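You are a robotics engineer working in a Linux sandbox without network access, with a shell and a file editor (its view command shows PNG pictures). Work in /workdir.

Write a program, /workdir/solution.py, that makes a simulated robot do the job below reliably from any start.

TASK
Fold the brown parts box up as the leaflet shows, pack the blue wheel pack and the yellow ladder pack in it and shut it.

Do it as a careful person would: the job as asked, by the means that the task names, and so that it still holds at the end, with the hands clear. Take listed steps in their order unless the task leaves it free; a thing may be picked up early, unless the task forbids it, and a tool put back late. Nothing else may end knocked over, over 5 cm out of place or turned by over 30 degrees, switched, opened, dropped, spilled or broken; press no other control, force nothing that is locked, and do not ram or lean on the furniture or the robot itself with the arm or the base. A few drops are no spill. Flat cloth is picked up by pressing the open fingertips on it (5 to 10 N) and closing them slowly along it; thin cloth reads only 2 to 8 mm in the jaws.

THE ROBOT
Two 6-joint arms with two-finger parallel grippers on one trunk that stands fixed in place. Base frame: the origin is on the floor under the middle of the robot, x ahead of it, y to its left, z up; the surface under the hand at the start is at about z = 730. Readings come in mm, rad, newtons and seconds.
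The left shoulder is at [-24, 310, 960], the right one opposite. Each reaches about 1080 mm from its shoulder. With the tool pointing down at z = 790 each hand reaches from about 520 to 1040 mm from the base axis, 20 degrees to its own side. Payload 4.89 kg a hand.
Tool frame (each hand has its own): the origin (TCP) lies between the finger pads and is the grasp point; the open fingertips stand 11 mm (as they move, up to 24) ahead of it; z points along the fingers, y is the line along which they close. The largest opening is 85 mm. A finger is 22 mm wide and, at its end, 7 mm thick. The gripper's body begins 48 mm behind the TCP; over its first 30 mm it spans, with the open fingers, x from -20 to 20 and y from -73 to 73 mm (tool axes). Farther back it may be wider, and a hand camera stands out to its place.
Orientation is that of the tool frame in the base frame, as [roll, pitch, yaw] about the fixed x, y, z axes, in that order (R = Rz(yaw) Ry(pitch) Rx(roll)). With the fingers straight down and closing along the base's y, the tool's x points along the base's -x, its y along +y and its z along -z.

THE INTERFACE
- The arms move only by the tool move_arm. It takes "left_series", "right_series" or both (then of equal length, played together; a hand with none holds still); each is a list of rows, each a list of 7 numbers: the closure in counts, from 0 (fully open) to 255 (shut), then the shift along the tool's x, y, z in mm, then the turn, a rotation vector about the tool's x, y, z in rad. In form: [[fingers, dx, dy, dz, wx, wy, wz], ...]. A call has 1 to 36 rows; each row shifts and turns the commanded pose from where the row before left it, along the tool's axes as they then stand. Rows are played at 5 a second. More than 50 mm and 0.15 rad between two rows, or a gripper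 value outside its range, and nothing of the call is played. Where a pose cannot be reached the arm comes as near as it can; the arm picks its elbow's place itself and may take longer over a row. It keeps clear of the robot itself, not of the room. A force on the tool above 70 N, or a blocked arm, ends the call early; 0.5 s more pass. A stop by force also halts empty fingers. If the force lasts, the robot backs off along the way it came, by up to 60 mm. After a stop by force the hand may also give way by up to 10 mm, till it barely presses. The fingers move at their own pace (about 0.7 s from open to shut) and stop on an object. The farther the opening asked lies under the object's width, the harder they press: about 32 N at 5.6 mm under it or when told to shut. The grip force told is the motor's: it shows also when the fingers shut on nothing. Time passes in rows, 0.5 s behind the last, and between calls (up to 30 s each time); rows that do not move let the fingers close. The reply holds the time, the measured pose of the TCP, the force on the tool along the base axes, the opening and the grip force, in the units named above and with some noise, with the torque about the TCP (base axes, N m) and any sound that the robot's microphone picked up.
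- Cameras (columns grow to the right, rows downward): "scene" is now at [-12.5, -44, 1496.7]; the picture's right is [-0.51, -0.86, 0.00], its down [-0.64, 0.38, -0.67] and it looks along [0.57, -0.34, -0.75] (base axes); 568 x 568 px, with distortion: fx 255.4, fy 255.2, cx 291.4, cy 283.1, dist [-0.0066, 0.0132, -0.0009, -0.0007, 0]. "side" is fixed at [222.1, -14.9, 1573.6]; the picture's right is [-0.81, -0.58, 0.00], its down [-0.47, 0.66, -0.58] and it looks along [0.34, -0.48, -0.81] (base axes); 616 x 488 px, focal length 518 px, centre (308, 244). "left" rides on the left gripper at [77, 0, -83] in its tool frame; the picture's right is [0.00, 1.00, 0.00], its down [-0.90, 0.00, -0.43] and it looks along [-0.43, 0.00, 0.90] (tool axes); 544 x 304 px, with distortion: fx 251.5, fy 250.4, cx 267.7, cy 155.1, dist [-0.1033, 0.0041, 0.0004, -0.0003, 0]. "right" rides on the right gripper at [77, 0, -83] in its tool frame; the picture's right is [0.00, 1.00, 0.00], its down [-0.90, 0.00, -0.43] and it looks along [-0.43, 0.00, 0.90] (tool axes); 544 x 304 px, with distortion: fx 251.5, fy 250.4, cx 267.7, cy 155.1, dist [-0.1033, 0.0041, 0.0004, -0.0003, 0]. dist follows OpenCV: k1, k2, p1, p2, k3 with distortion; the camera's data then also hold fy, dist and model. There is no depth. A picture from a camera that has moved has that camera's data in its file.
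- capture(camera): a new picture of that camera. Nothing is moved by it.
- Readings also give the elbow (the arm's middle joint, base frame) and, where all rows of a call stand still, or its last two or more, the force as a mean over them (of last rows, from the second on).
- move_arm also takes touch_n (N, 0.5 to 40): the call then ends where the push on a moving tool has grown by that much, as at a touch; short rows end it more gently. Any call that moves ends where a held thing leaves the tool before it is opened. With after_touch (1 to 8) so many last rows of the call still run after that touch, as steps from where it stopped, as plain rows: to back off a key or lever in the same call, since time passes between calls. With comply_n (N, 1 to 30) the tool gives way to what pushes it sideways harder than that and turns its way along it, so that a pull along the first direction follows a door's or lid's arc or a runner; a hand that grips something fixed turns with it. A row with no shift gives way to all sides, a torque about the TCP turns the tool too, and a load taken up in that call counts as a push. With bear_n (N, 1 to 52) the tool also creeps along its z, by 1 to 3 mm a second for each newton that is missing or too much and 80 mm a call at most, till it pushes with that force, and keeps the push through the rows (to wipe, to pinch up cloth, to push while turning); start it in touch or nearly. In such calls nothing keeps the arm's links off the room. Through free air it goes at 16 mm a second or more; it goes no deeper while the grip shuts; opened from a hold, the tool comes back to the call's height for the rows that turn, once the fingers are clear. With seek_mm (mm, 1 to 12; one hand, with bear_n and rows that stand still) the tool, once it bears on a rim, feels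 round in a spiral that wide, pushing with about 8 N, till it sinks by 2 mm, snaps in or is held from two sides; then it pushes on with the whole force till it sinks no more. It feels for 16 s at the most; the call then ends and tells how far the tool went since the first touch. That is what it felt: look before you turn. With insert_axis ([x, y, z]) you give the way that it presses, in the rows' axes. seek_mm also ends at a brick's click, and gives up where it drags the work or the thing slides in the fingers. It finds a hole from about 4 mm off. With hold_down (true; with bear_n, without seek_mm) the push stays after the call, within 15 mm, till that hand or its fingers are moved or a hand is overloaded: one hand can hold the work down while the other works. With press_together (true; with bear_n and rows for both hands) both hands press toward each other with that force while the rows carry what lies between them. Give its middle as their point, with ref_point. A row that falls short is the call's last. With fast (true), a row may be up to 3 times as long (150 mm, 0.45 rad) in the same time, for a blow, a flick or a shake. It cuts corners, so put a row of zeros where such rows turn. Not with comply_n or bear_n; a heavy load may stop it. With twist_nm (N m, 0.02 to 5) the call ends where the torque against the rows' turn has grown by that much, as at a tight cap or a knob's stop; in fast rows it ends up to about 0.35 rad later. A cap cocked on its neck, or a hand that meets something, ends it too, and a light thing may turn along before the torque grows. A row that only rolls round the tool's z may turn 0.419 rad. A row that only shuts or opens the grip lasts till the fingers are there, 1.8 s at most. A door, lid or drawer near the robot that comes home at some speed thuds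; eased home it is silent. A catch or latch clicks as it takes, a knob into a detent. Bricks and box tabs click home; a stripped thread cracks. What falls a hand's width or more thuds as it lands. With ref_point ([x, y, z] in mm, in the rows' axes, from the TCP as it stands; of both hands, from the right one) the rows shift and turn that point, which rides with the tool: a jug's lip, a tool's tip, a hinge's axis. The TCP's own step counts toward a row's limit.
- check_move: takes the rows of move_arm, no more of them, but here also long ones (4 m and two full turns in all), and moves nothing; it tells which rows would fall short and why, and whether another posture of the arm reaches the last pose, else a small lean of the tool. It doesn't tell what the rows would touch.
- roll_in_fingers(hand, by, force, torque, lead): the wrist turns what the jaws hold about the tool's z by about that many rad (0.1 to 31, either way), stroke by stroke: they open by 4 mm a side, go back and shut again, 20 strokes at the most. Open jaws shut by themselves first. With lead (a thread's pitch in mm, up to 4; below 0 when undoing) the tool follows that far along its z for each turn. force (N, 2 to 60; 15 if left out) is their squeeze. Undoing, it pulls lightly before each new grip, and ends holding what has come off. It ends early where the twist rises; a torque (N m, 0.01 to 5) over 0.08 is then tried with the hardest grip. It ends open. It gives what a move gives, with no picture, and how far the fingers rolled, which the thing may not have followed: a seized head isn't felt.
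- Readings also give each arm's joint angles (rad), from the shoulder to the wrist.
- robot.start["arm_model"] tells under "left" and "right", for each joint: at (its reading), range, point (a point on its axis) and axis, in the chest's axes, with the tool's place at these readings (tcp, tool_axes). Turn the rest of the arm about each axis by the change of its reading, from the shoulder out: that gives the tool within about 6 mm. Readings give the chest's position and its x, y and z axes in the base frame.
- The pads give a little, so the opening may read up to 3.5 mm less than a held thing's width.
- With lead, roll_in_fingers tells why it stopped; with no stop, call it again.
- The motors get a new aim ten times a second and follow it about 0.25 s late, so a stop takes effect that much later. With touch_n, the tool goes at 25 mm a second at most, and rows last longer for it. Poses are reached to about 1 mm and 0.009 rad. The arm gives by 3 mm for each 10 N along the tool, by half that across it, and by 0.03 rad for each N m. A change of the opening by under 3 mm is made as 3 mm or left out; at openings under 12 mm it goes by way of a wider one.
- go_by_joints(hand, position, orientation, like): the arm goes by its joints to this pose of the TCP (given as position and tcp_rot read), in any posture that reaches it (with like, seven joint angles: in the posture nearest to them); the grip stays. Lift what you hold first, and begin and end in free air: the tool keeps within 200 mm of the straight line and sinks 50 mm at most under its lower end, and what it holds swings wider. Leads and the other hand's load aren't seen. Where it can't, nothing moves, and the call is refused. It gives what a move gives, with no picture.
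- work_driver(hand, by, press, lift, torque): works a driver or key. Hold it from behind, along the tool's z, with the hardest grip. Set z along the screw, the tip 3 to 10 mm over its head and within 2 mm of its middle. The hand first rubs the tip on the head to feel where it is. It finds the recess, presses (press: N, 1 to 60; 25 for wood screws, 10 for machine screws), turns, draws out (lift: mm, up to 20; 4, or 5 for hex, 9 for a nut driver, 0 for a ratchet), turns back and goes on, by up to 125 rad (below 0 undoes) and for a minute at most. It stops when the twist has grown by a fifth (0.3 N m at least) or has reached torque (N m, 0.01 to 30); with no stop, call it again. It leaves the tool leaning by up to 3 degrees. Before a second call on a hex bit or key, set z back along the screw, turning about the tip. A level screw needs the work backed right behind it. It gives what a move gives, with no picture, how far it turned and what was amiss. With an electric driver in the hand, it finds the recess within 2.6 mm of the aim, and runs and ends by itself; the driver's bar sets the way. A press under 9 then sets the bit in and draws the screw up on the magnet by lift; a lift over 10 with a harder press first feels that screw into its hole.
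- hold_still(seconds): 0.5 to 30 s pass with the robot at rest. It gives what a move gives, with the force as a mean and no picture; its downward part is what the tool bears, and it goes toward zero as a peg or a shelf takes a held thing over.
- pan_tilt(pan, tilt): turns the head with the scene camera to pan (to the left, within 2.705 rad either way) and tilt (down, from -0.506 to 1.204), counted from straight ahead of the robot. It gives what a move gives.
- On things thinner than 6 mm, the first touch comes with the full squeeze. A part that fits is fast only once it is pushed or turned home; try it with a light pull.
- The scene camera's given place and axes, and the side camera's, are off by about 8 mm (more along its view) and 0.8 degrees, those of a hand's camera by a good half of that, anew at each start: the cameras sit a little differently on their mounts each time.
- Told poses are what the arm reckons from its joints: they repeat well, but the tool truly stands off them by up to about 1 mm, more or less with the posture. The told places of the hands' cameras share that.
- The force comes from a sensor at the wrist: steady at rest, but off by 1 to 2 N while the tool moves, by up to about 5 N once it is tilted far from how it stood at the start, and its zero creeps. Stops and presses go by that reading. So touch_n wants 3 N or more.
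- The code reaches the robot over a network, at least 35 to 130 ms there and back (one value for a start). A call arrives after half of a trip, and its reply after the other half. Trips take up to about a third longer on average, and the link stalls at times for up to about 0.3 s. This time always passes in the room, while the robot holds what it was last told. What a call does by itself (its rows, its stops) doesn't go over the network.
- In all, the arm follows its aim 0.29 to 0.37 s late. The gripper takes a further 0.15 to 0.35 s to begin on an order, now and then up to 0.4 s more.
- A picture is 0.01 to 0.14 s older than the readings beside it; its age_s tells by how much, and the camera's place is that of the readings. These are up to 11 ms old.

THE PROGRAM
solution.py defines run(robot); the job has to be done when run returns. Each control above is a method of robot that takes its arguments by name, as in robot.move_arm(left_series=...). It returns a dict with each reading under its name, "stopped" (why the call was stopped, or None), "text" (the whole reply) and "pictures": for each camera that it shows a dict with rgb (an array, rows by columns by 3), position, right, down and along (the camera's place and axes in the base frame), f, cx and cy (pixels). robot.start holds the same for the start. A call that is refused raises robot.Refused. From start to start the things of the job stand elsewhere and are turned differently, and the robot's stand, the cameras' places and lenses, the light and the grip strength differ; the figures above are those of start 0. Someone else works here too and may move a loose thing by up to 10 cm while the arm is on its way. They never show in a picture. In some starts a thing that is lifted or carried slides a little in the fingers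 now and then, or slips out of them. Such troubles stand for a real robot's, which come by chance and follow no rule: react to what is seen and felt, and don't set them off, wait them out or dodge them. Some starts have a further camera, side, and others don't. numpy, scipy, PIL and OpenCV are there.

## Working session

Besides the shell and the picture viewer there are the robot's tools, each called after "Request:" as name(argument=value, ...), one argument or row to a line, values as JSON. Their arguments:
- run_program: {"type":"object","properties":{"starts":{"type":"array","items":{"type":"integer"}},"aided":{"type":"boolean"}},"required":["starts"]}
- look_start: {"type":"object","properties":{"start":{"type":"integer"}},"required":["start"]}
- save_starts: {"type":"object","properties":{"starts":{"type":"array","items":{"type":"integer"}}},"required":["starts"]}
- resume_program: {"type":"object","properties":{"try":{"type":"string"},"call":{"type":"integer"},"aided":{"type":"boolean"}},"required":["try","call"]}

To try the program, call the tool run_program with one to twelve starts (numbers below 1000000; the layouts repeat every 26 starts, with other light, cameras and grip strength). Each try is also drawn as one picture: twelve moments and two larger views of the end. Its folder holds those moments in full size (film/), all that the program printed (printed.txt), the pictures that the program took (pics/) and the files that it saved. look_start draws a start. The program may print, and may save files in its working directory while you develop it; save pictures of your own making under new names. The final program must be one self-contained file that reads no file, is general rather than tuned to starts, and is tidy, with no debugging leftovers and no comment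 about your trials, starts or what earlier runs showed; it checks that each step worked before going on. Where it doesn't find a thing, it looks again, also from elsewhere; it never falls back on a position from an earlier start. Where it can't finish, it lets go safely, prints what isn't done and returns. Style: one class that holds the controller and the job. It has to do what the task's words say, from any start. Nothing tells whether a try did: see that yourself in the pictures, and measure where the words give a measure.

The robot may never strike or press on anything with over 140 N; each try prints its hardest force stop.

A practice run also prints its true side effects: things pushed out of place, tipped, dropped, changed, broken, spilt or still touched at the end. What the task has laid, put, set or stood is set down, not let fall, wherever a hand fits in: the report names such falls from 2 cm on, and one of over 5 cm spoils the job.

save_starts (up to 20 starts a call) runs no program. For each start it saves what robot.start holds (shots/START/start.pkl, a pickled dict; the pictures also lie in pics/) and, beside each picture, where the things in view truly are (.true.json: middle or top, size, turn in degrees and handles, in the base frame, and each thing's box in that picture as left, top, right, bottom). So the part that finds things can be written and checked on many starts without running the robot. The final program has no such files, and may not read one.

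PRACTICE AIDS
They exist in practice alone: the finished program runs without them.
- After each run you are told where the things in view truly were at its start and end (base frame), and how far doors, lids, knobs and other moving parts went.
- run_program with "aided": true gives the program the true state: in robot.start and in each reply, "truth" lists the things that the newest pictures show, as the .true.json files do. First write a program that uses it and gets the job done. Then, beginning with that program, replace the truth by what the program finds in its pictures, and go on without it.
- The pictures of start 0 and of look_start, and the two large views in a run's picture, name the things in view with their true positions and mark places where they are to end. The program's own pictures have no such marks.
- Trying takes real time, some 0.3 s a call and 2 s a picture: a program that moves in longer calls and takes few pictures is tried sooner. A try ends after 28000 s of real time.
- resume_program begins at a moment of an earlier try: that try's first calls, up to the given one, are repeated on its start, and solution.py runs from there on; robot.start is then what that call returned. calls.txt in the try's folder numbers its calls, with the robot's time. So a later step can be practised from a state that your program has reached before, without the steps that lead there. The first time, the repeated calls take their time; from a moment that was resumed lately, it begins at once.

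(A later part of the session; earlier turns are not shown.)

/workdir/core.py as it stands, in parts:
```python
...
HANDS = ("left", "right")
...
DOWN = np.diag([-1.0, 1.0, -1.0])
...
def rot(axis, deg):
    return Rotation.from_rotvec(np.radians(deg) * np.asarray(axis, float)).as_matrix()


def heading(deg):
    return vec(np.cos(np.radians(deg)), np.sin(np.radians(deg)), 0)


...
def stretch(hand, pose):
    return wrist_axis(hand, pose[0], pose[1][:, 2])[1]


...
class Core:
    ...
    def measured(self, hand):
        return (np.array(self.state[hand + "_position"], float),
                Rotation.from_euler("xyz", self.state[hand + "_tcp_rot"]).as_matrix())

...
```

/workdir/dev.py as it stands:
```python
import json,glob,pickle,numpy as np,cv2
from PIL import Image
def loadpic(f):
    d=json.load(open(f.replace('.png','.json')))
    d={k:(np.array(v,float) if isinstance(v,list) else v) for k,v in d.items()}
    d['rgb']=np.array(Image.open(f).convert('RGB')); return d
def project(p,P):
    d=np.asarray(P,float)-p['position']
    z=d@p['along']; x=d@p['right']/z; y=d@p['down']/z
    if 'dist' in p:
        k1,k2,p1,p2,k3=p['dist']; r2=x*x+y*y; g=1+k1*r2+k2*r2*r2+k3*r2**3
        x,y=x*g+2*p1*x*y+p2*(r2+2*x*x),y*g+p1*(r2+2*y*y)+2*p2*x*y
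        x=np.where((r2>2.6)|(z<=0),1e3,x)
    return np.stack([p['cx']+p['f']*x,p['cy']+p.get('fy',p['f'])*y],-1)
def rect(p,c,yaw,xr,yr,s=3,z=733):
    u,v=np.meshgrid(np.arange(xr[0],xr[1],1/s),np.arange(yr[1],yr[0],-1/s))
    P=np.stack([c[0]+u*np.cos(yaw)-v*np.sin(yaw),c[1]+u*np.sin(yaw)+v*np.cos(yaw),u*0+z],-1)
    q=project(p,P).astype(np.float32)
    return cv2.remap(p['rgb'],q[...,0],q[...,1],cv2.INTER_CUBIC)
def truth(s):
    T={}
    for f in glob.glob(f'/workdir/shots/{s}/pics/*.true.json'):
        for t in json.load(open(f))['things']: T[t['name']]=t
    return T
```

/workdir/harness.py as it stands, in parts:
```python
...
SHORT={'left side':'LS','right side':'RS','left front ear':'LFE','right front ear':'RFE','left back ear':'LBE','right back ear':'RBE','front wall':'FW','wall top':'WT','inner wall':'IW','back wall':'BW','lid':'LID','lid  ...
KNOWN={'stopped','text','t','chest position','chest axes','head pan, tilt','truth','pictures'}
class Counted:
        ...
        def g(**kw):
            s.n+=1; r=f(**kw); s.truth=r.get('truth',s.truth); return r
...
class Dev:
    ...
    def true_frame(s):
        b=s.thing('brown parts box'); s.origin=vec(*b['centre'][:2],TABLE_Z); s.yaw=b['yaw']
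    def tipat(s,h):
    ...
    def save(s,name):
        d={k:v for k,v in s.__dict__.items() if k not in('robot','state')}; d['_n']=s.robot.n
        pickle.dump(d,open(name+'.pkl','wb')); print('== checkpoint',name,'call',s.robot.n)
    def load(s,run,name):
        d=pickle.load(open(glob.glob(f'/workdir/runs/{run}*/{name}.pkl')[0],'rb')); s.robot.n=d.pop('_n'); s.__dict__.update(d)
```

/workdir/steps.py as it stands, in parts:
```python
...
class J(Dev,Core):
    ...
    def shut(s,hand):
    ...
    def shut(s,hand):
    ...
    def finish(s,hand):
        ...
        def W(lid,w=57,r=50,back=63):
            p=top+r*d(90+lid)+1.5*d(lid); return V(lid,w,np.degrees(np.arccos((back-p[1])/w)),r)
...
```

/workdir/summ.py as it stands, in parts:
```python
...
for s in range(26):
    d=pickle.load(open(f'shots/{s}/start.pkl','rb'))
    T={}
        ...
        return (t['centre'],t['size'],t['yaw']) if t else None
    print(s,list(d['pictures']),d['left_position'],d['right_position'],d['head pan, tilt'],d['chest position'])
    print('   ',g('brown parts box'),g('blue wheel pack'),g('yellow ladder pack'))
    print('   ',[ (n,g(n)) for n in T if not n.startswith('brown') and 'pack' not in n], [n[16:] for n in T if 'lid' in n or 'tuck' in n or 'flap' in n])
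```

```bash
cd /workdir
cat > lay.py <<'E'
from dev import *
import pickle
ims=[]
for s in range(26):
    T=truth(s); st=pickle.load(open(f'shots/{s}/start.pkl','rb'))
    b=T['brown parts box']; g=lambda n:(T[n]['centre'][:2],T[n]['yaw']) if n in T else None
    print(s,list(st['pictures']),b['centre'][:2],b['yaw'],b['size'],g('blue wheel pack'),g('yellow ladder pack'),[ (k,v.get('centre')) for k,v in T.items() if not k.startswith(('brown','blue','yellow'))], st['left_position'],st['right_position'])
    p=st['pictures']['scene']; p={k:(np.array(v,float) if isinstance(v,(list,tuple)) else v) for k,v in p.items()}
    m=rect(p,(0,0),-np.pi/2,(-700,1100),(100,1400),s=0.2,z=730); m=np.ascontiguousarray(m)
    for base in((60,420),(60,-420)): cv2.circle(m,(int((-base[1]+700)*.2),int((1400-base[0])*.2)),int(926*.2),(255,0,0),1)
    cv2.putText(m,str(s),(3,15),0,.5,(255,255,0),1); ims.append(m)
ims+= [ims[0]*0]*4
Image.fromarray(np.vstack([np.hstack(ims[i:i+5]) for i in range(0,30,5)])).save('m.png')
E
python lay.py
```

```text
0 ['scene', 'right', 'left', 'side'] [587.0, -295.0] -117.0 [163.0, 123.0, 3.0] ([612.0, -705.0], -146.0) ([562.0, -630.0], -146.0) [('spares project board', [587.0, -668.0, 734.0])] [470.3, -60.7, 979.4] [430.5, -571.9, 987.1]
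1 ['scene', 'right', 'left', 'side'] [692.0, 115.0] -75.0 [163.0, 123.0, 3.0] ([982.0, -67.0], -65.0) ([900.0, -105.0], -65.0) [('spares project board', [941.0, -86.0, 734.0])] [608.4, 327.8, 1032.9] [721.7, -339.7, 984.1]
2 ['scene', 'right', 'left', 'side'] [623.0, 39.0] -123.0 [163.0, 123.0, 3.0] ([1068.0, -159.0], -98.0) ([979.0, -146.0], -98.0) [] [517.2, 215.7, 1001.2] [554.3, -238.5, 987.5]
3 ['scene', 'right', 'left', 'side'] [693.0, 149.0] 61.0 [163.0, 123.0, 3.0] ([836.0, -240.0], 98.0) ([926.0, -227.0], 98.0) [] [701.4, 305.5, 1007.0] [390.9, -616.7, 996.6]
4 ['scene', 'right', 'left', 'side'] [804.0, 103.0] 137.0 [163.0, 123.0, 3.0] ([1034.0, -78.0], -149.0) ([988.0, -1.0], -149.0) [] [651.2, 266.8, 1050.8] [625.9, -190.9, 993.4]
5 ['scene', 'right', 'left', 'side'] [639.0, 112.0] -9.0 [163.0, 123.0, 3.0] ([900.0, -121.0], -161.0) ([871.0, -35.0], -161.0) [('spares project board', [885.0, -78.0, 734.0])] [512.8, 226.1, 1051.8] [698.4, -327.6, 986.8]
6 ['scene', 'right', 'left', 'side'] [805.0, 44.0] -16.0 [163.0, 123.0, 3.0] ([1056.0, -148.0], -13.0) ([1036.0, -236.0], -13.0) [('parts box leaflet', [1112.0, 285.0, 863.0])] [700.6, 302.6, 970.1] [628.2, -360.1, 1058.3]
7 ['scene', 'right', 'left', 'side'] [479.0, -319.0] -38.0 [163.0, 123.0, 3.0] ([497.0, -554.0], 0.0) ([498.0, -644.0], 0.0) [('spares project board', [497.0, -599.0, 734.0])] [556.2, -69.0, 1057.4] [521.1, -547.8, 970.7]
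8 ['scene', 'right', 'left', 'side'] [722.0, 68.0] -164.0 [163.0, 123.0, 3.0] ([965.0, -39.0], 80.0) ([1054.0, -54.0], 80.0) [] [528.4, 186.5, 993.7] [557.3, -263.8, 998.8]
9 ['scene', 'right', 'left', 'side'] [703.0, 110.0] -96.0 [163.0, 123.0, 3.0] ([961.0, -131.0], -23.0) ([927.0, -214.0], -23.0) [('spares project board', [944.0, -172.0, 734.0])] [658.6, 277.1, 1054.3] [698.9, -256.9, 1011.1]
10 ['scene', 'right', 'left', 'side'] [631.0, 99.0] 16.0 [163.0, 123.0, 3.0] ([884.0, 35.0], 64.0) ([965.0, -4.0], 64.0) [] [520.3, 208.2, 1063.6] [556.9, -239.8, 1056.4]
11 ['scene', 'right', 'left', 'side'] [760.0, 154.0] 105.0 [163.0, 123.0, 3.0] ([983.0, -137.0], 0.0) ([984.0, -227.0], 0.0) [] [653.2, 200.9, 1027.5] [670.3, -357.5, 1020.4]
12 ['scene', 'right', 'left', 'side'] [576.0, -307.0] -78.0 [163.0, 123.0, 3.0] ([517.0, -711.0], -170.0) ([502.0, -623.0], -170.0) [('spares project board', [510.0, -667.0, 734.0])] [559.6, -34.8, 1038.5] [315.4, -787.2, 1007.9]
13 ['scene', 'right', 'left', 'side'] [746.0, 67.0] -62.0 [163.0, 123.0, 3.0] ([1026.0, -87.0], 8.0) ([1038.0, -176.0], 8.0) [] [534.7, 280.3, 975.7] [539.5, -286.3, 1045.8]
14 ['scene', 'right', 'left', 'side'] [718.0, 73.0] -114.0 [163.0, 123.0, 3.0] ([993.0, -233.0], -82.0) ([904.0, -245.0], -82.0) [] [624.1, 193.1, 994.0] [377.9, -635.6, 976.7]
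15 ['scene', 'right', 'left', 'side'] [668.0, 24.0] 21.0 [163.0, 123.0, 3.0] ([946.0, -229.0], 155.0) ([984.0, -147.0], 155.0) [] [630.2, 214.4, 1009.7] [629.9, -332.6, 988.4]
16 ['scene', 'right', 'left', 'side'] [724.0, 64.0] 36.0 [163.0, 123.0, 3.0] ([1008.0, -125.0], -71.0) ([923.0, -154.0], -71.0) [] [574.8, 261.9, 1014.3] [524.7, -196.6, 1006.1]
17 ['scene', 'right', 'left', 'side'] [726.0, 82.0] -28.0 [163.0, 123.0, 3.0] ([1030.0, -55.0], -11.0) ([1013.0, -144.0], -11.0) [] [576.5, 183.9, 1005.9] [601.1, -291.0, 1042.1]
18 ['scene', 'right', 'left', 'side'] [638.0, 221.0] 27.0 [163.0, 123.0, 3.0] ([839.0, -114.0], 144.0) ([892.0, -41.0], 144.0) [] [695.1, 393.8, 965.7] [551.4, -102.6, 1068.2]
19 ['scene', 'right', 'left', 'side'] [570.0, -287.0] -60.0 [163.0, 123.0, 3.0] ([403.0, -707.0], 86.0) ([493.0, -713.0], 86.0) [('spares project board', [448.0, -710.0, 734.0])] [622.0, -4.0, 973.9] [207.7, -917.0, 994.7]
20 ['scene', 'right', 'left', 'side'] [480.0, -260.0] -62.0 [163.0, 123.0, 3.0] ([621.0, -649.0], -108.0) ([536.0, -620.0], -108.0) [('spares project board', [578.0, -634.0, 734.0])] [560.3, -2.9, 1058.2] [482.9, -563.9, 977.8]
21 ['scene', 'right', 'left', 'side'] [677.0, 141.0] 115.0 [163.0, 123.0, 3.0] ([958.0, -70.0], 56.0) ([1032.0, -120.0], 56.0) [] [625.3, 382.3, 980.5] [610.4, -221.9, 975.4]
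22 ['scene', 'right', 'left', 'side'] [778.0, 45.0] 7.0 [163.0, 123.0, 3.0] ([1011.0, -258.0], -156.0) ([974.0, -176.0], -156.0) [] [538.2, 156.4, 991.7] [622.6, -369.9, 968.6]
23 ['scene', 'right', 'left', 'side'] [710.0, 114.0] -5.0 [163.0, 123.0, 3.0] ([973.0, 59.0], -6.0) ([964.0, -31.0], -6.0) [] [630.4, 352.6, 1050.6] [513.2, -225.1, 1016.2]
24 ['scene', 'right', 'left', 'side'] [666.0, 169.0] 21.0 [163.0, 123.0, 3.0] ([879.0, -40.0], 157.0) ([914.0, 43.0], 157.0) [] [615.7, 312.4, 972.9] [587.0, -216.2, 1036.2]
25 ['scene', 'right', 'left', 'side'] [642.0, 89.0] 97.0 [163.0, 123.0, 3.0] ([960.0, -26.0], -11.0) ([943.0, -114.0], -11.0) [] [622.7, 355.8, 1030.6] [636.4, -267.9, 1042.8]
```

View /workdir/m.png

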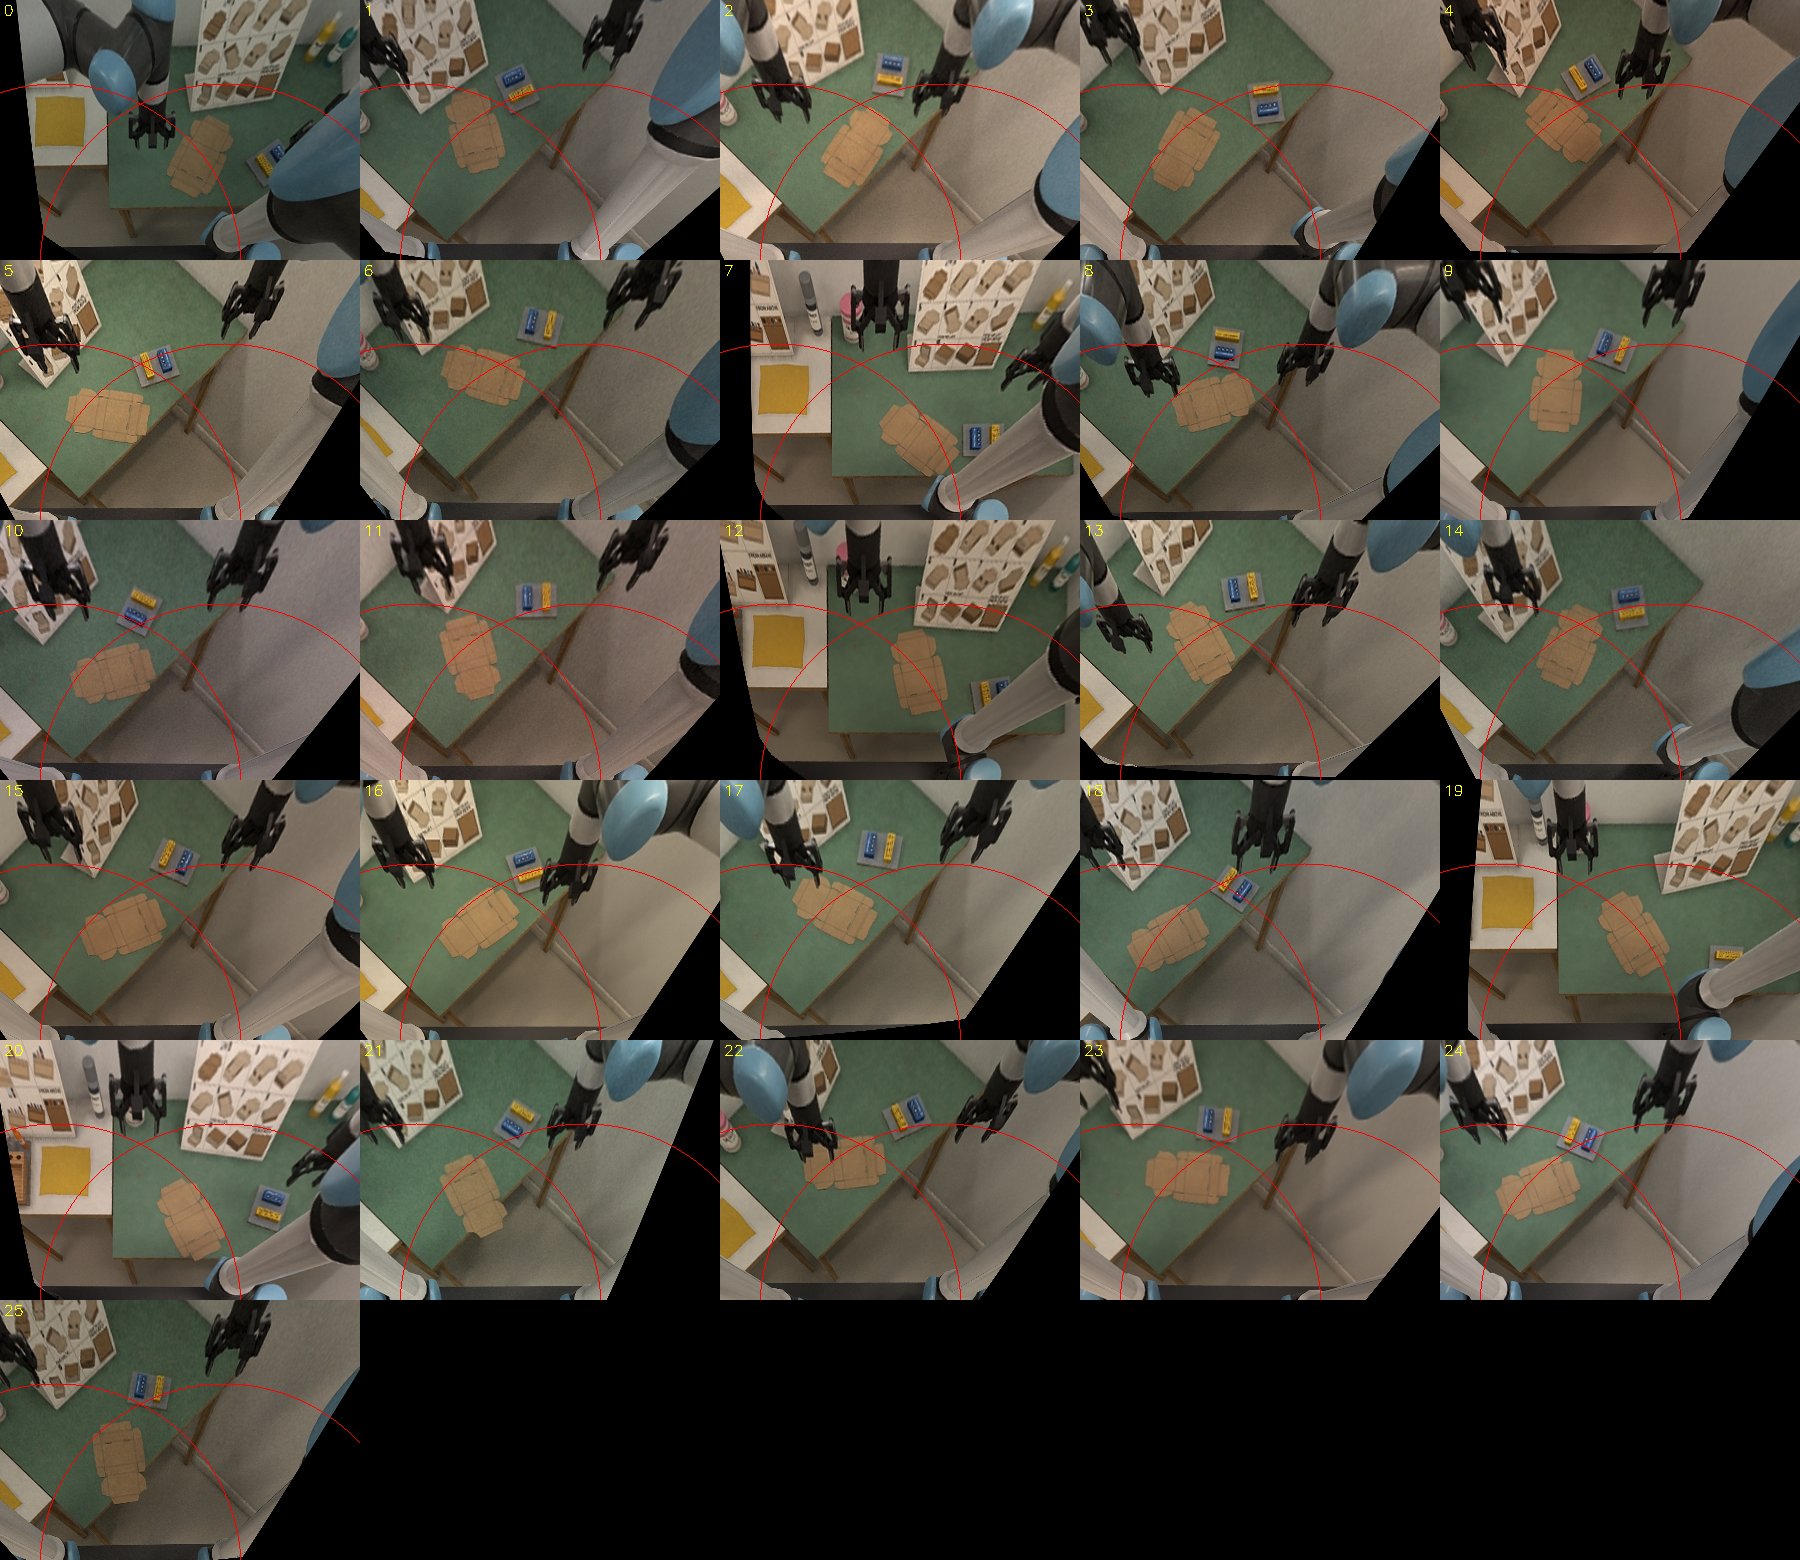

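```bash
cd /workdir; cat > t.py <<'E'
from dev import *
from core import *
np.set_printoptions(precision=2,suppress=True,linewidth=200)
for s in range(26):
    T=truth(s); out=[]
    for n in('blue wheel pack','yellow ladder pack'):
        c=np.array(T[n]['centre']); best={}
        for hand in HANDS:
          for lean in range(0,51,5):
            m=min(stretch(hand,(c+heading(T[n]['yaw']+e)*15,rot(heading(T[n]['yaw']+e+90),lean)@DOWN)) for e in (0,180))
            if m<808 or lean==50: best[hand[0]]=(lean,int(m)); break
        out.append(best['r'] if best['r'][1]<808 else best)
    print(s,out)
E
python t.py | paste - - ; cat > t.py <<'E'
from dev import *
ims=[]
for s in (0,7,12,19,20,5,9,1,18,13,16,24):
    f=glob.glob(f'shots/{s}/pics/*right.png')[0]; ims.append(np.array(Image.open(f).convert('RGB')))
Image.fromarray(np.vstack([np.hstack(ims[i:i+3]) for i in range(0,12,3)])).save('m.png')
E
python t.py
```

```text
0 [(0, 500), (0, 420)]	1 [{'l': (50, 807), 'r': (50, 886)}, (0, 786)]
2 [{'l': (50, 998), 'r': (50, 875)}, (25, 806)]	3 [(0, 684), (0, 776)]
4 [(30, 802), (25, 801)]	5 [(0, 766), (0, 773)]
6 [(40, 801), (20, 800)]	7 [(0, 323), (0, 360)]
8 [(30, 807), {'l': (50, 958), 'r': (50, 871)}]	9 [(10, 794), (0, 769)]
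10 [(5, 802), (25, 802)]	11 [(10, 802), (5, 799)]
12 [(0, 414), (0, 355)]	13 [(25, 807), (20, 807)]
14 [{'l': (50, 922), 'r': (50, 857)}, (0, 751)]	15 [(0, 784), (15, 799)]
16 [{'l': (50, 865), 'r': (50, 899)}, (0, 793)]	17 [(45, 804), (20, 801)]
18 [(0, 718), (0, 797)]	19 [(0, 318), (0, 398)]
20 [(0, 490), (0, 398)]	21 [(15, 792), (35, 802)]
22 [(10, 800), (5, 801)]	23 [(40, 807), (20, 795)]
24 [(0, 783), (20, 806)]	25 [(20, 798), (5, 794)]
```

View /workdir/m.png

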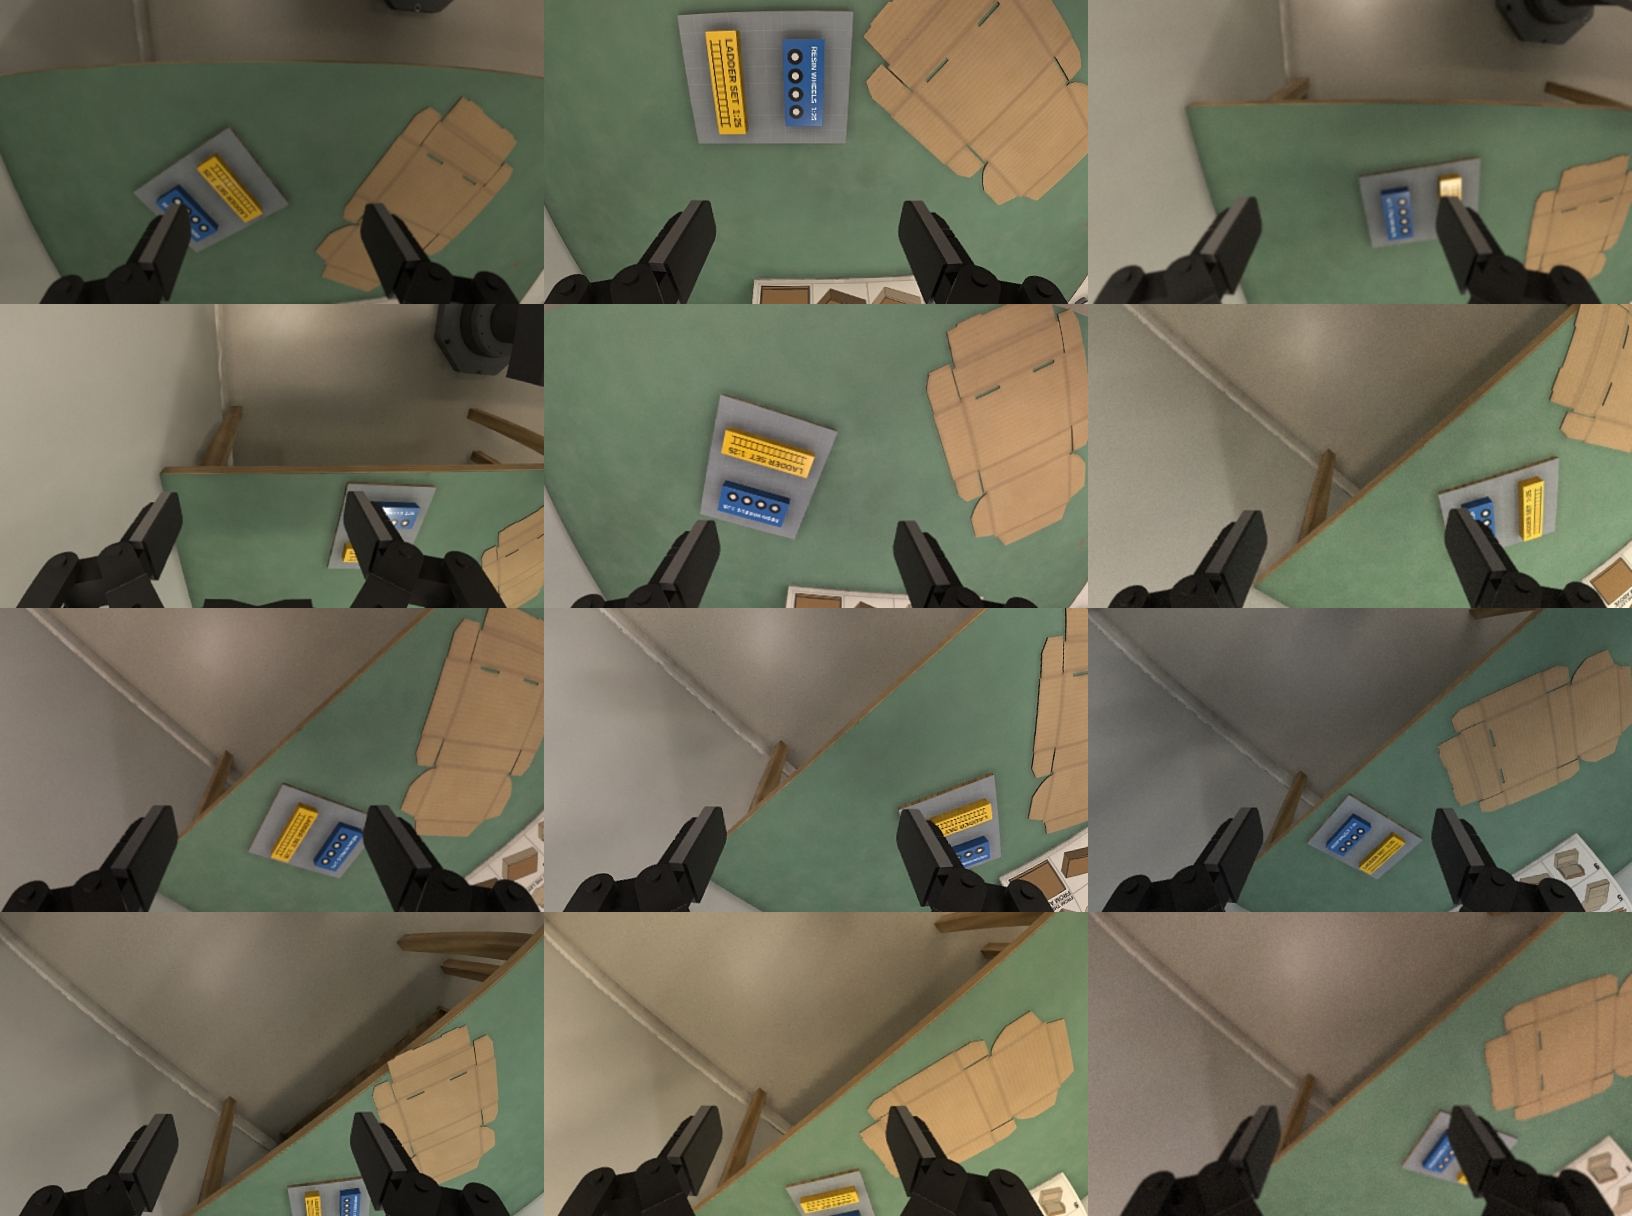

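```bash
cd /workdir; cat > t.py <<'E'
from dev import *
from core import *
import matplotlib; matplotlib.use('Agg'); import matplotlib.pyplot as plt
fig,ax=plt.subplots(4,6,figsize=(18,11)); ax=ax.ravel(); i=0
for s in (0,5,9,18,16,24,12,13):
  for cam in ('scene','right','left'):
    p=loadpic(glob.glob(f'shots/{s}/pics/*{cam}.png')[0]); f=np.log(cv2.GaussianBlur(p['rgb'].astype(np.float32),(0,0),.8)+4)
    u,v=f[...,0]-f[...,1],f[...,1]-f[...,2]
    g=(u<-.1)&(v>0)&(f[...,1]>np.log(45)); u0,v0=np.median(u[g]),np.median(v[g])
    idx=np.random.choice(u.size,15000); ax[i].scatter(u.ravel()[idx]-u0,v.ravel()[idx]-v0,c=p['rgb'].reshape(-1,3)[idx]/255,s=2); ax[i].set_xlim(-.7,1); ax[i].set_ylim(-.8,1.3); ax[i].set_title(f'{s} {cam} {u0:.2f} {v0:.2f}'); ax[i].grid(); i+=1
plt.tight_layout(); plt.savefig('m.png')
E
python t.py 2>&1 | tail -3
```

```text
    import matplotlib; matplotlib.use('Agg'); import matplotlib.pyplot as plt
    ^^^^^^^^^^^^^^^^^
ModuleNotFoundError: No module named 'matplotlib'
```

View /workdir/m.png

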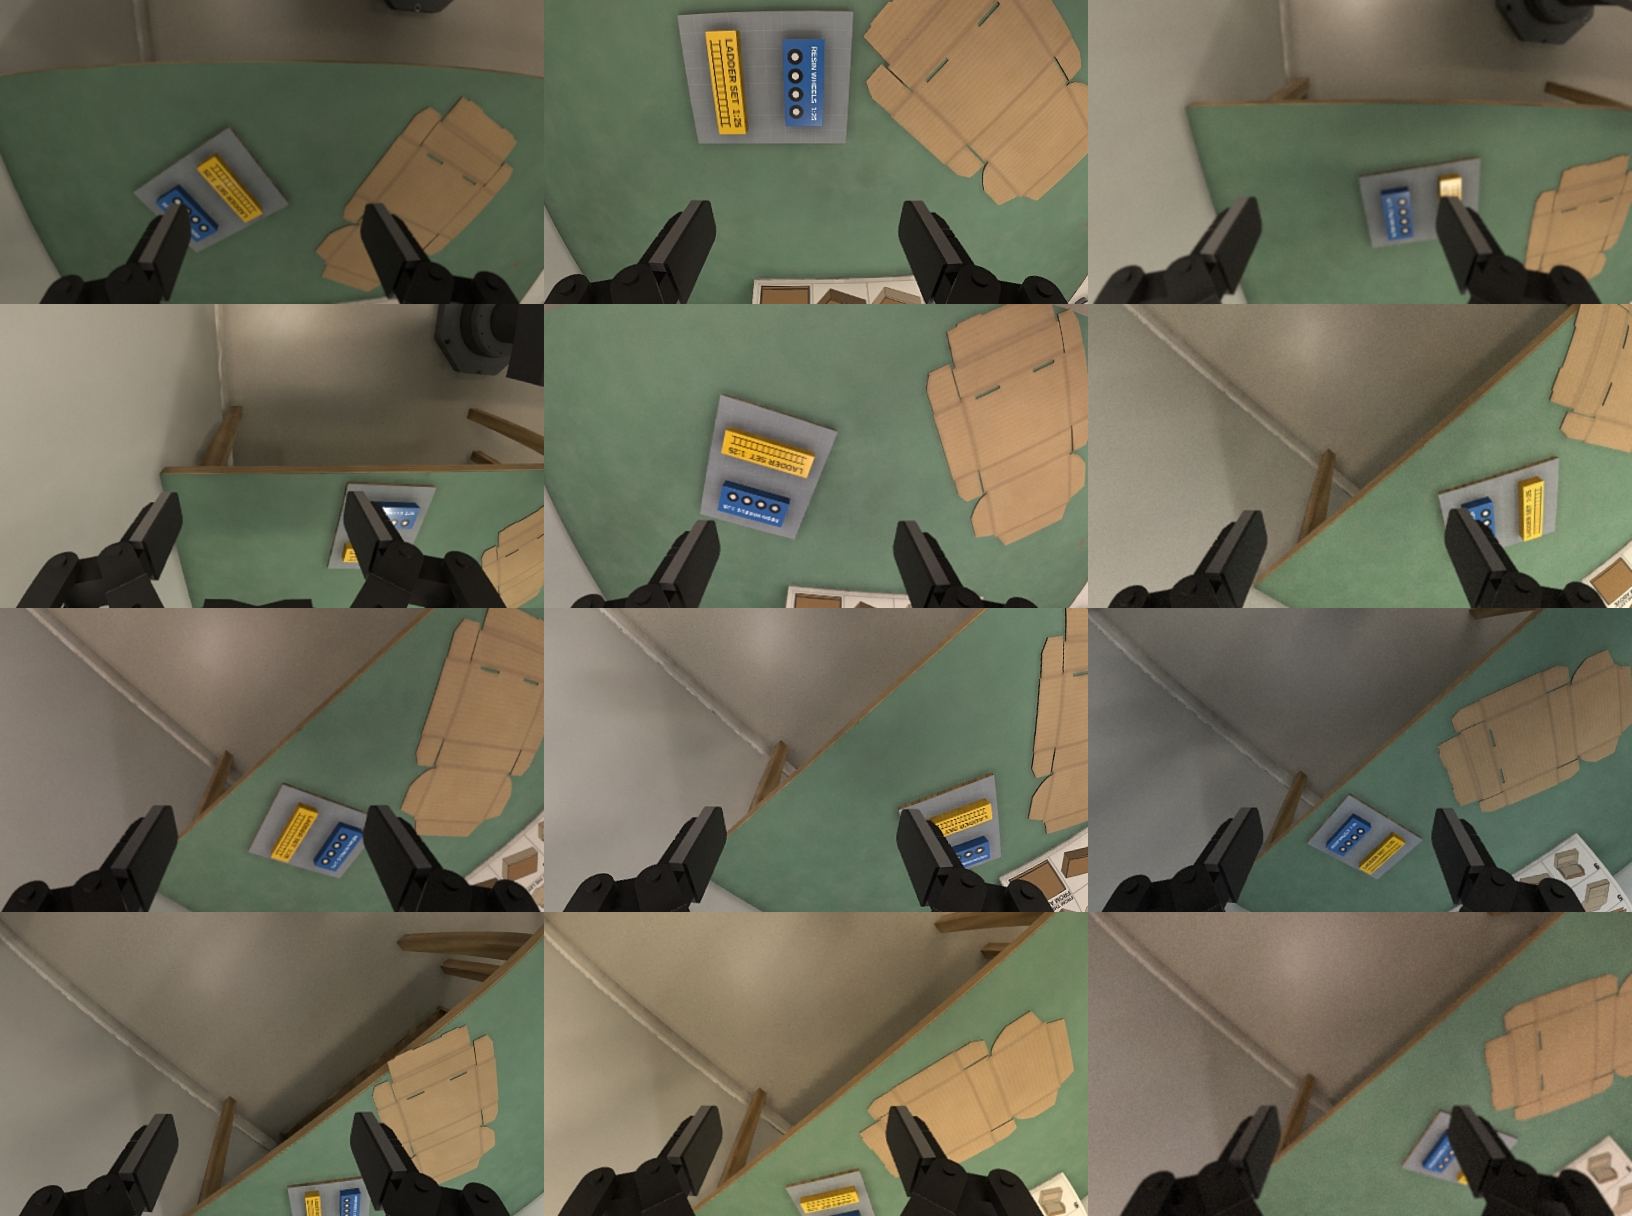

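```bash
cd /workdir && ls && wc -l *.py
```

```text
__pycache__
clear.py
core.py
crop.py
dev.py
geo.py
harness.py
lay.py
lib.py
m.png
m2.png
mont.py
pics
runs
shots
solution.py
start0
steps.py
summ.py
t.py
   19 clear.py
  186 core.py
   15 crop.py
   24 dev.py
   19 geo.py
   43 harness.py
   13 lay.py
   70 lib.py
   11 mont.py
    5 solution.py
  311 steps.py
   13 summ.py
   11 t.py
  740 total
```

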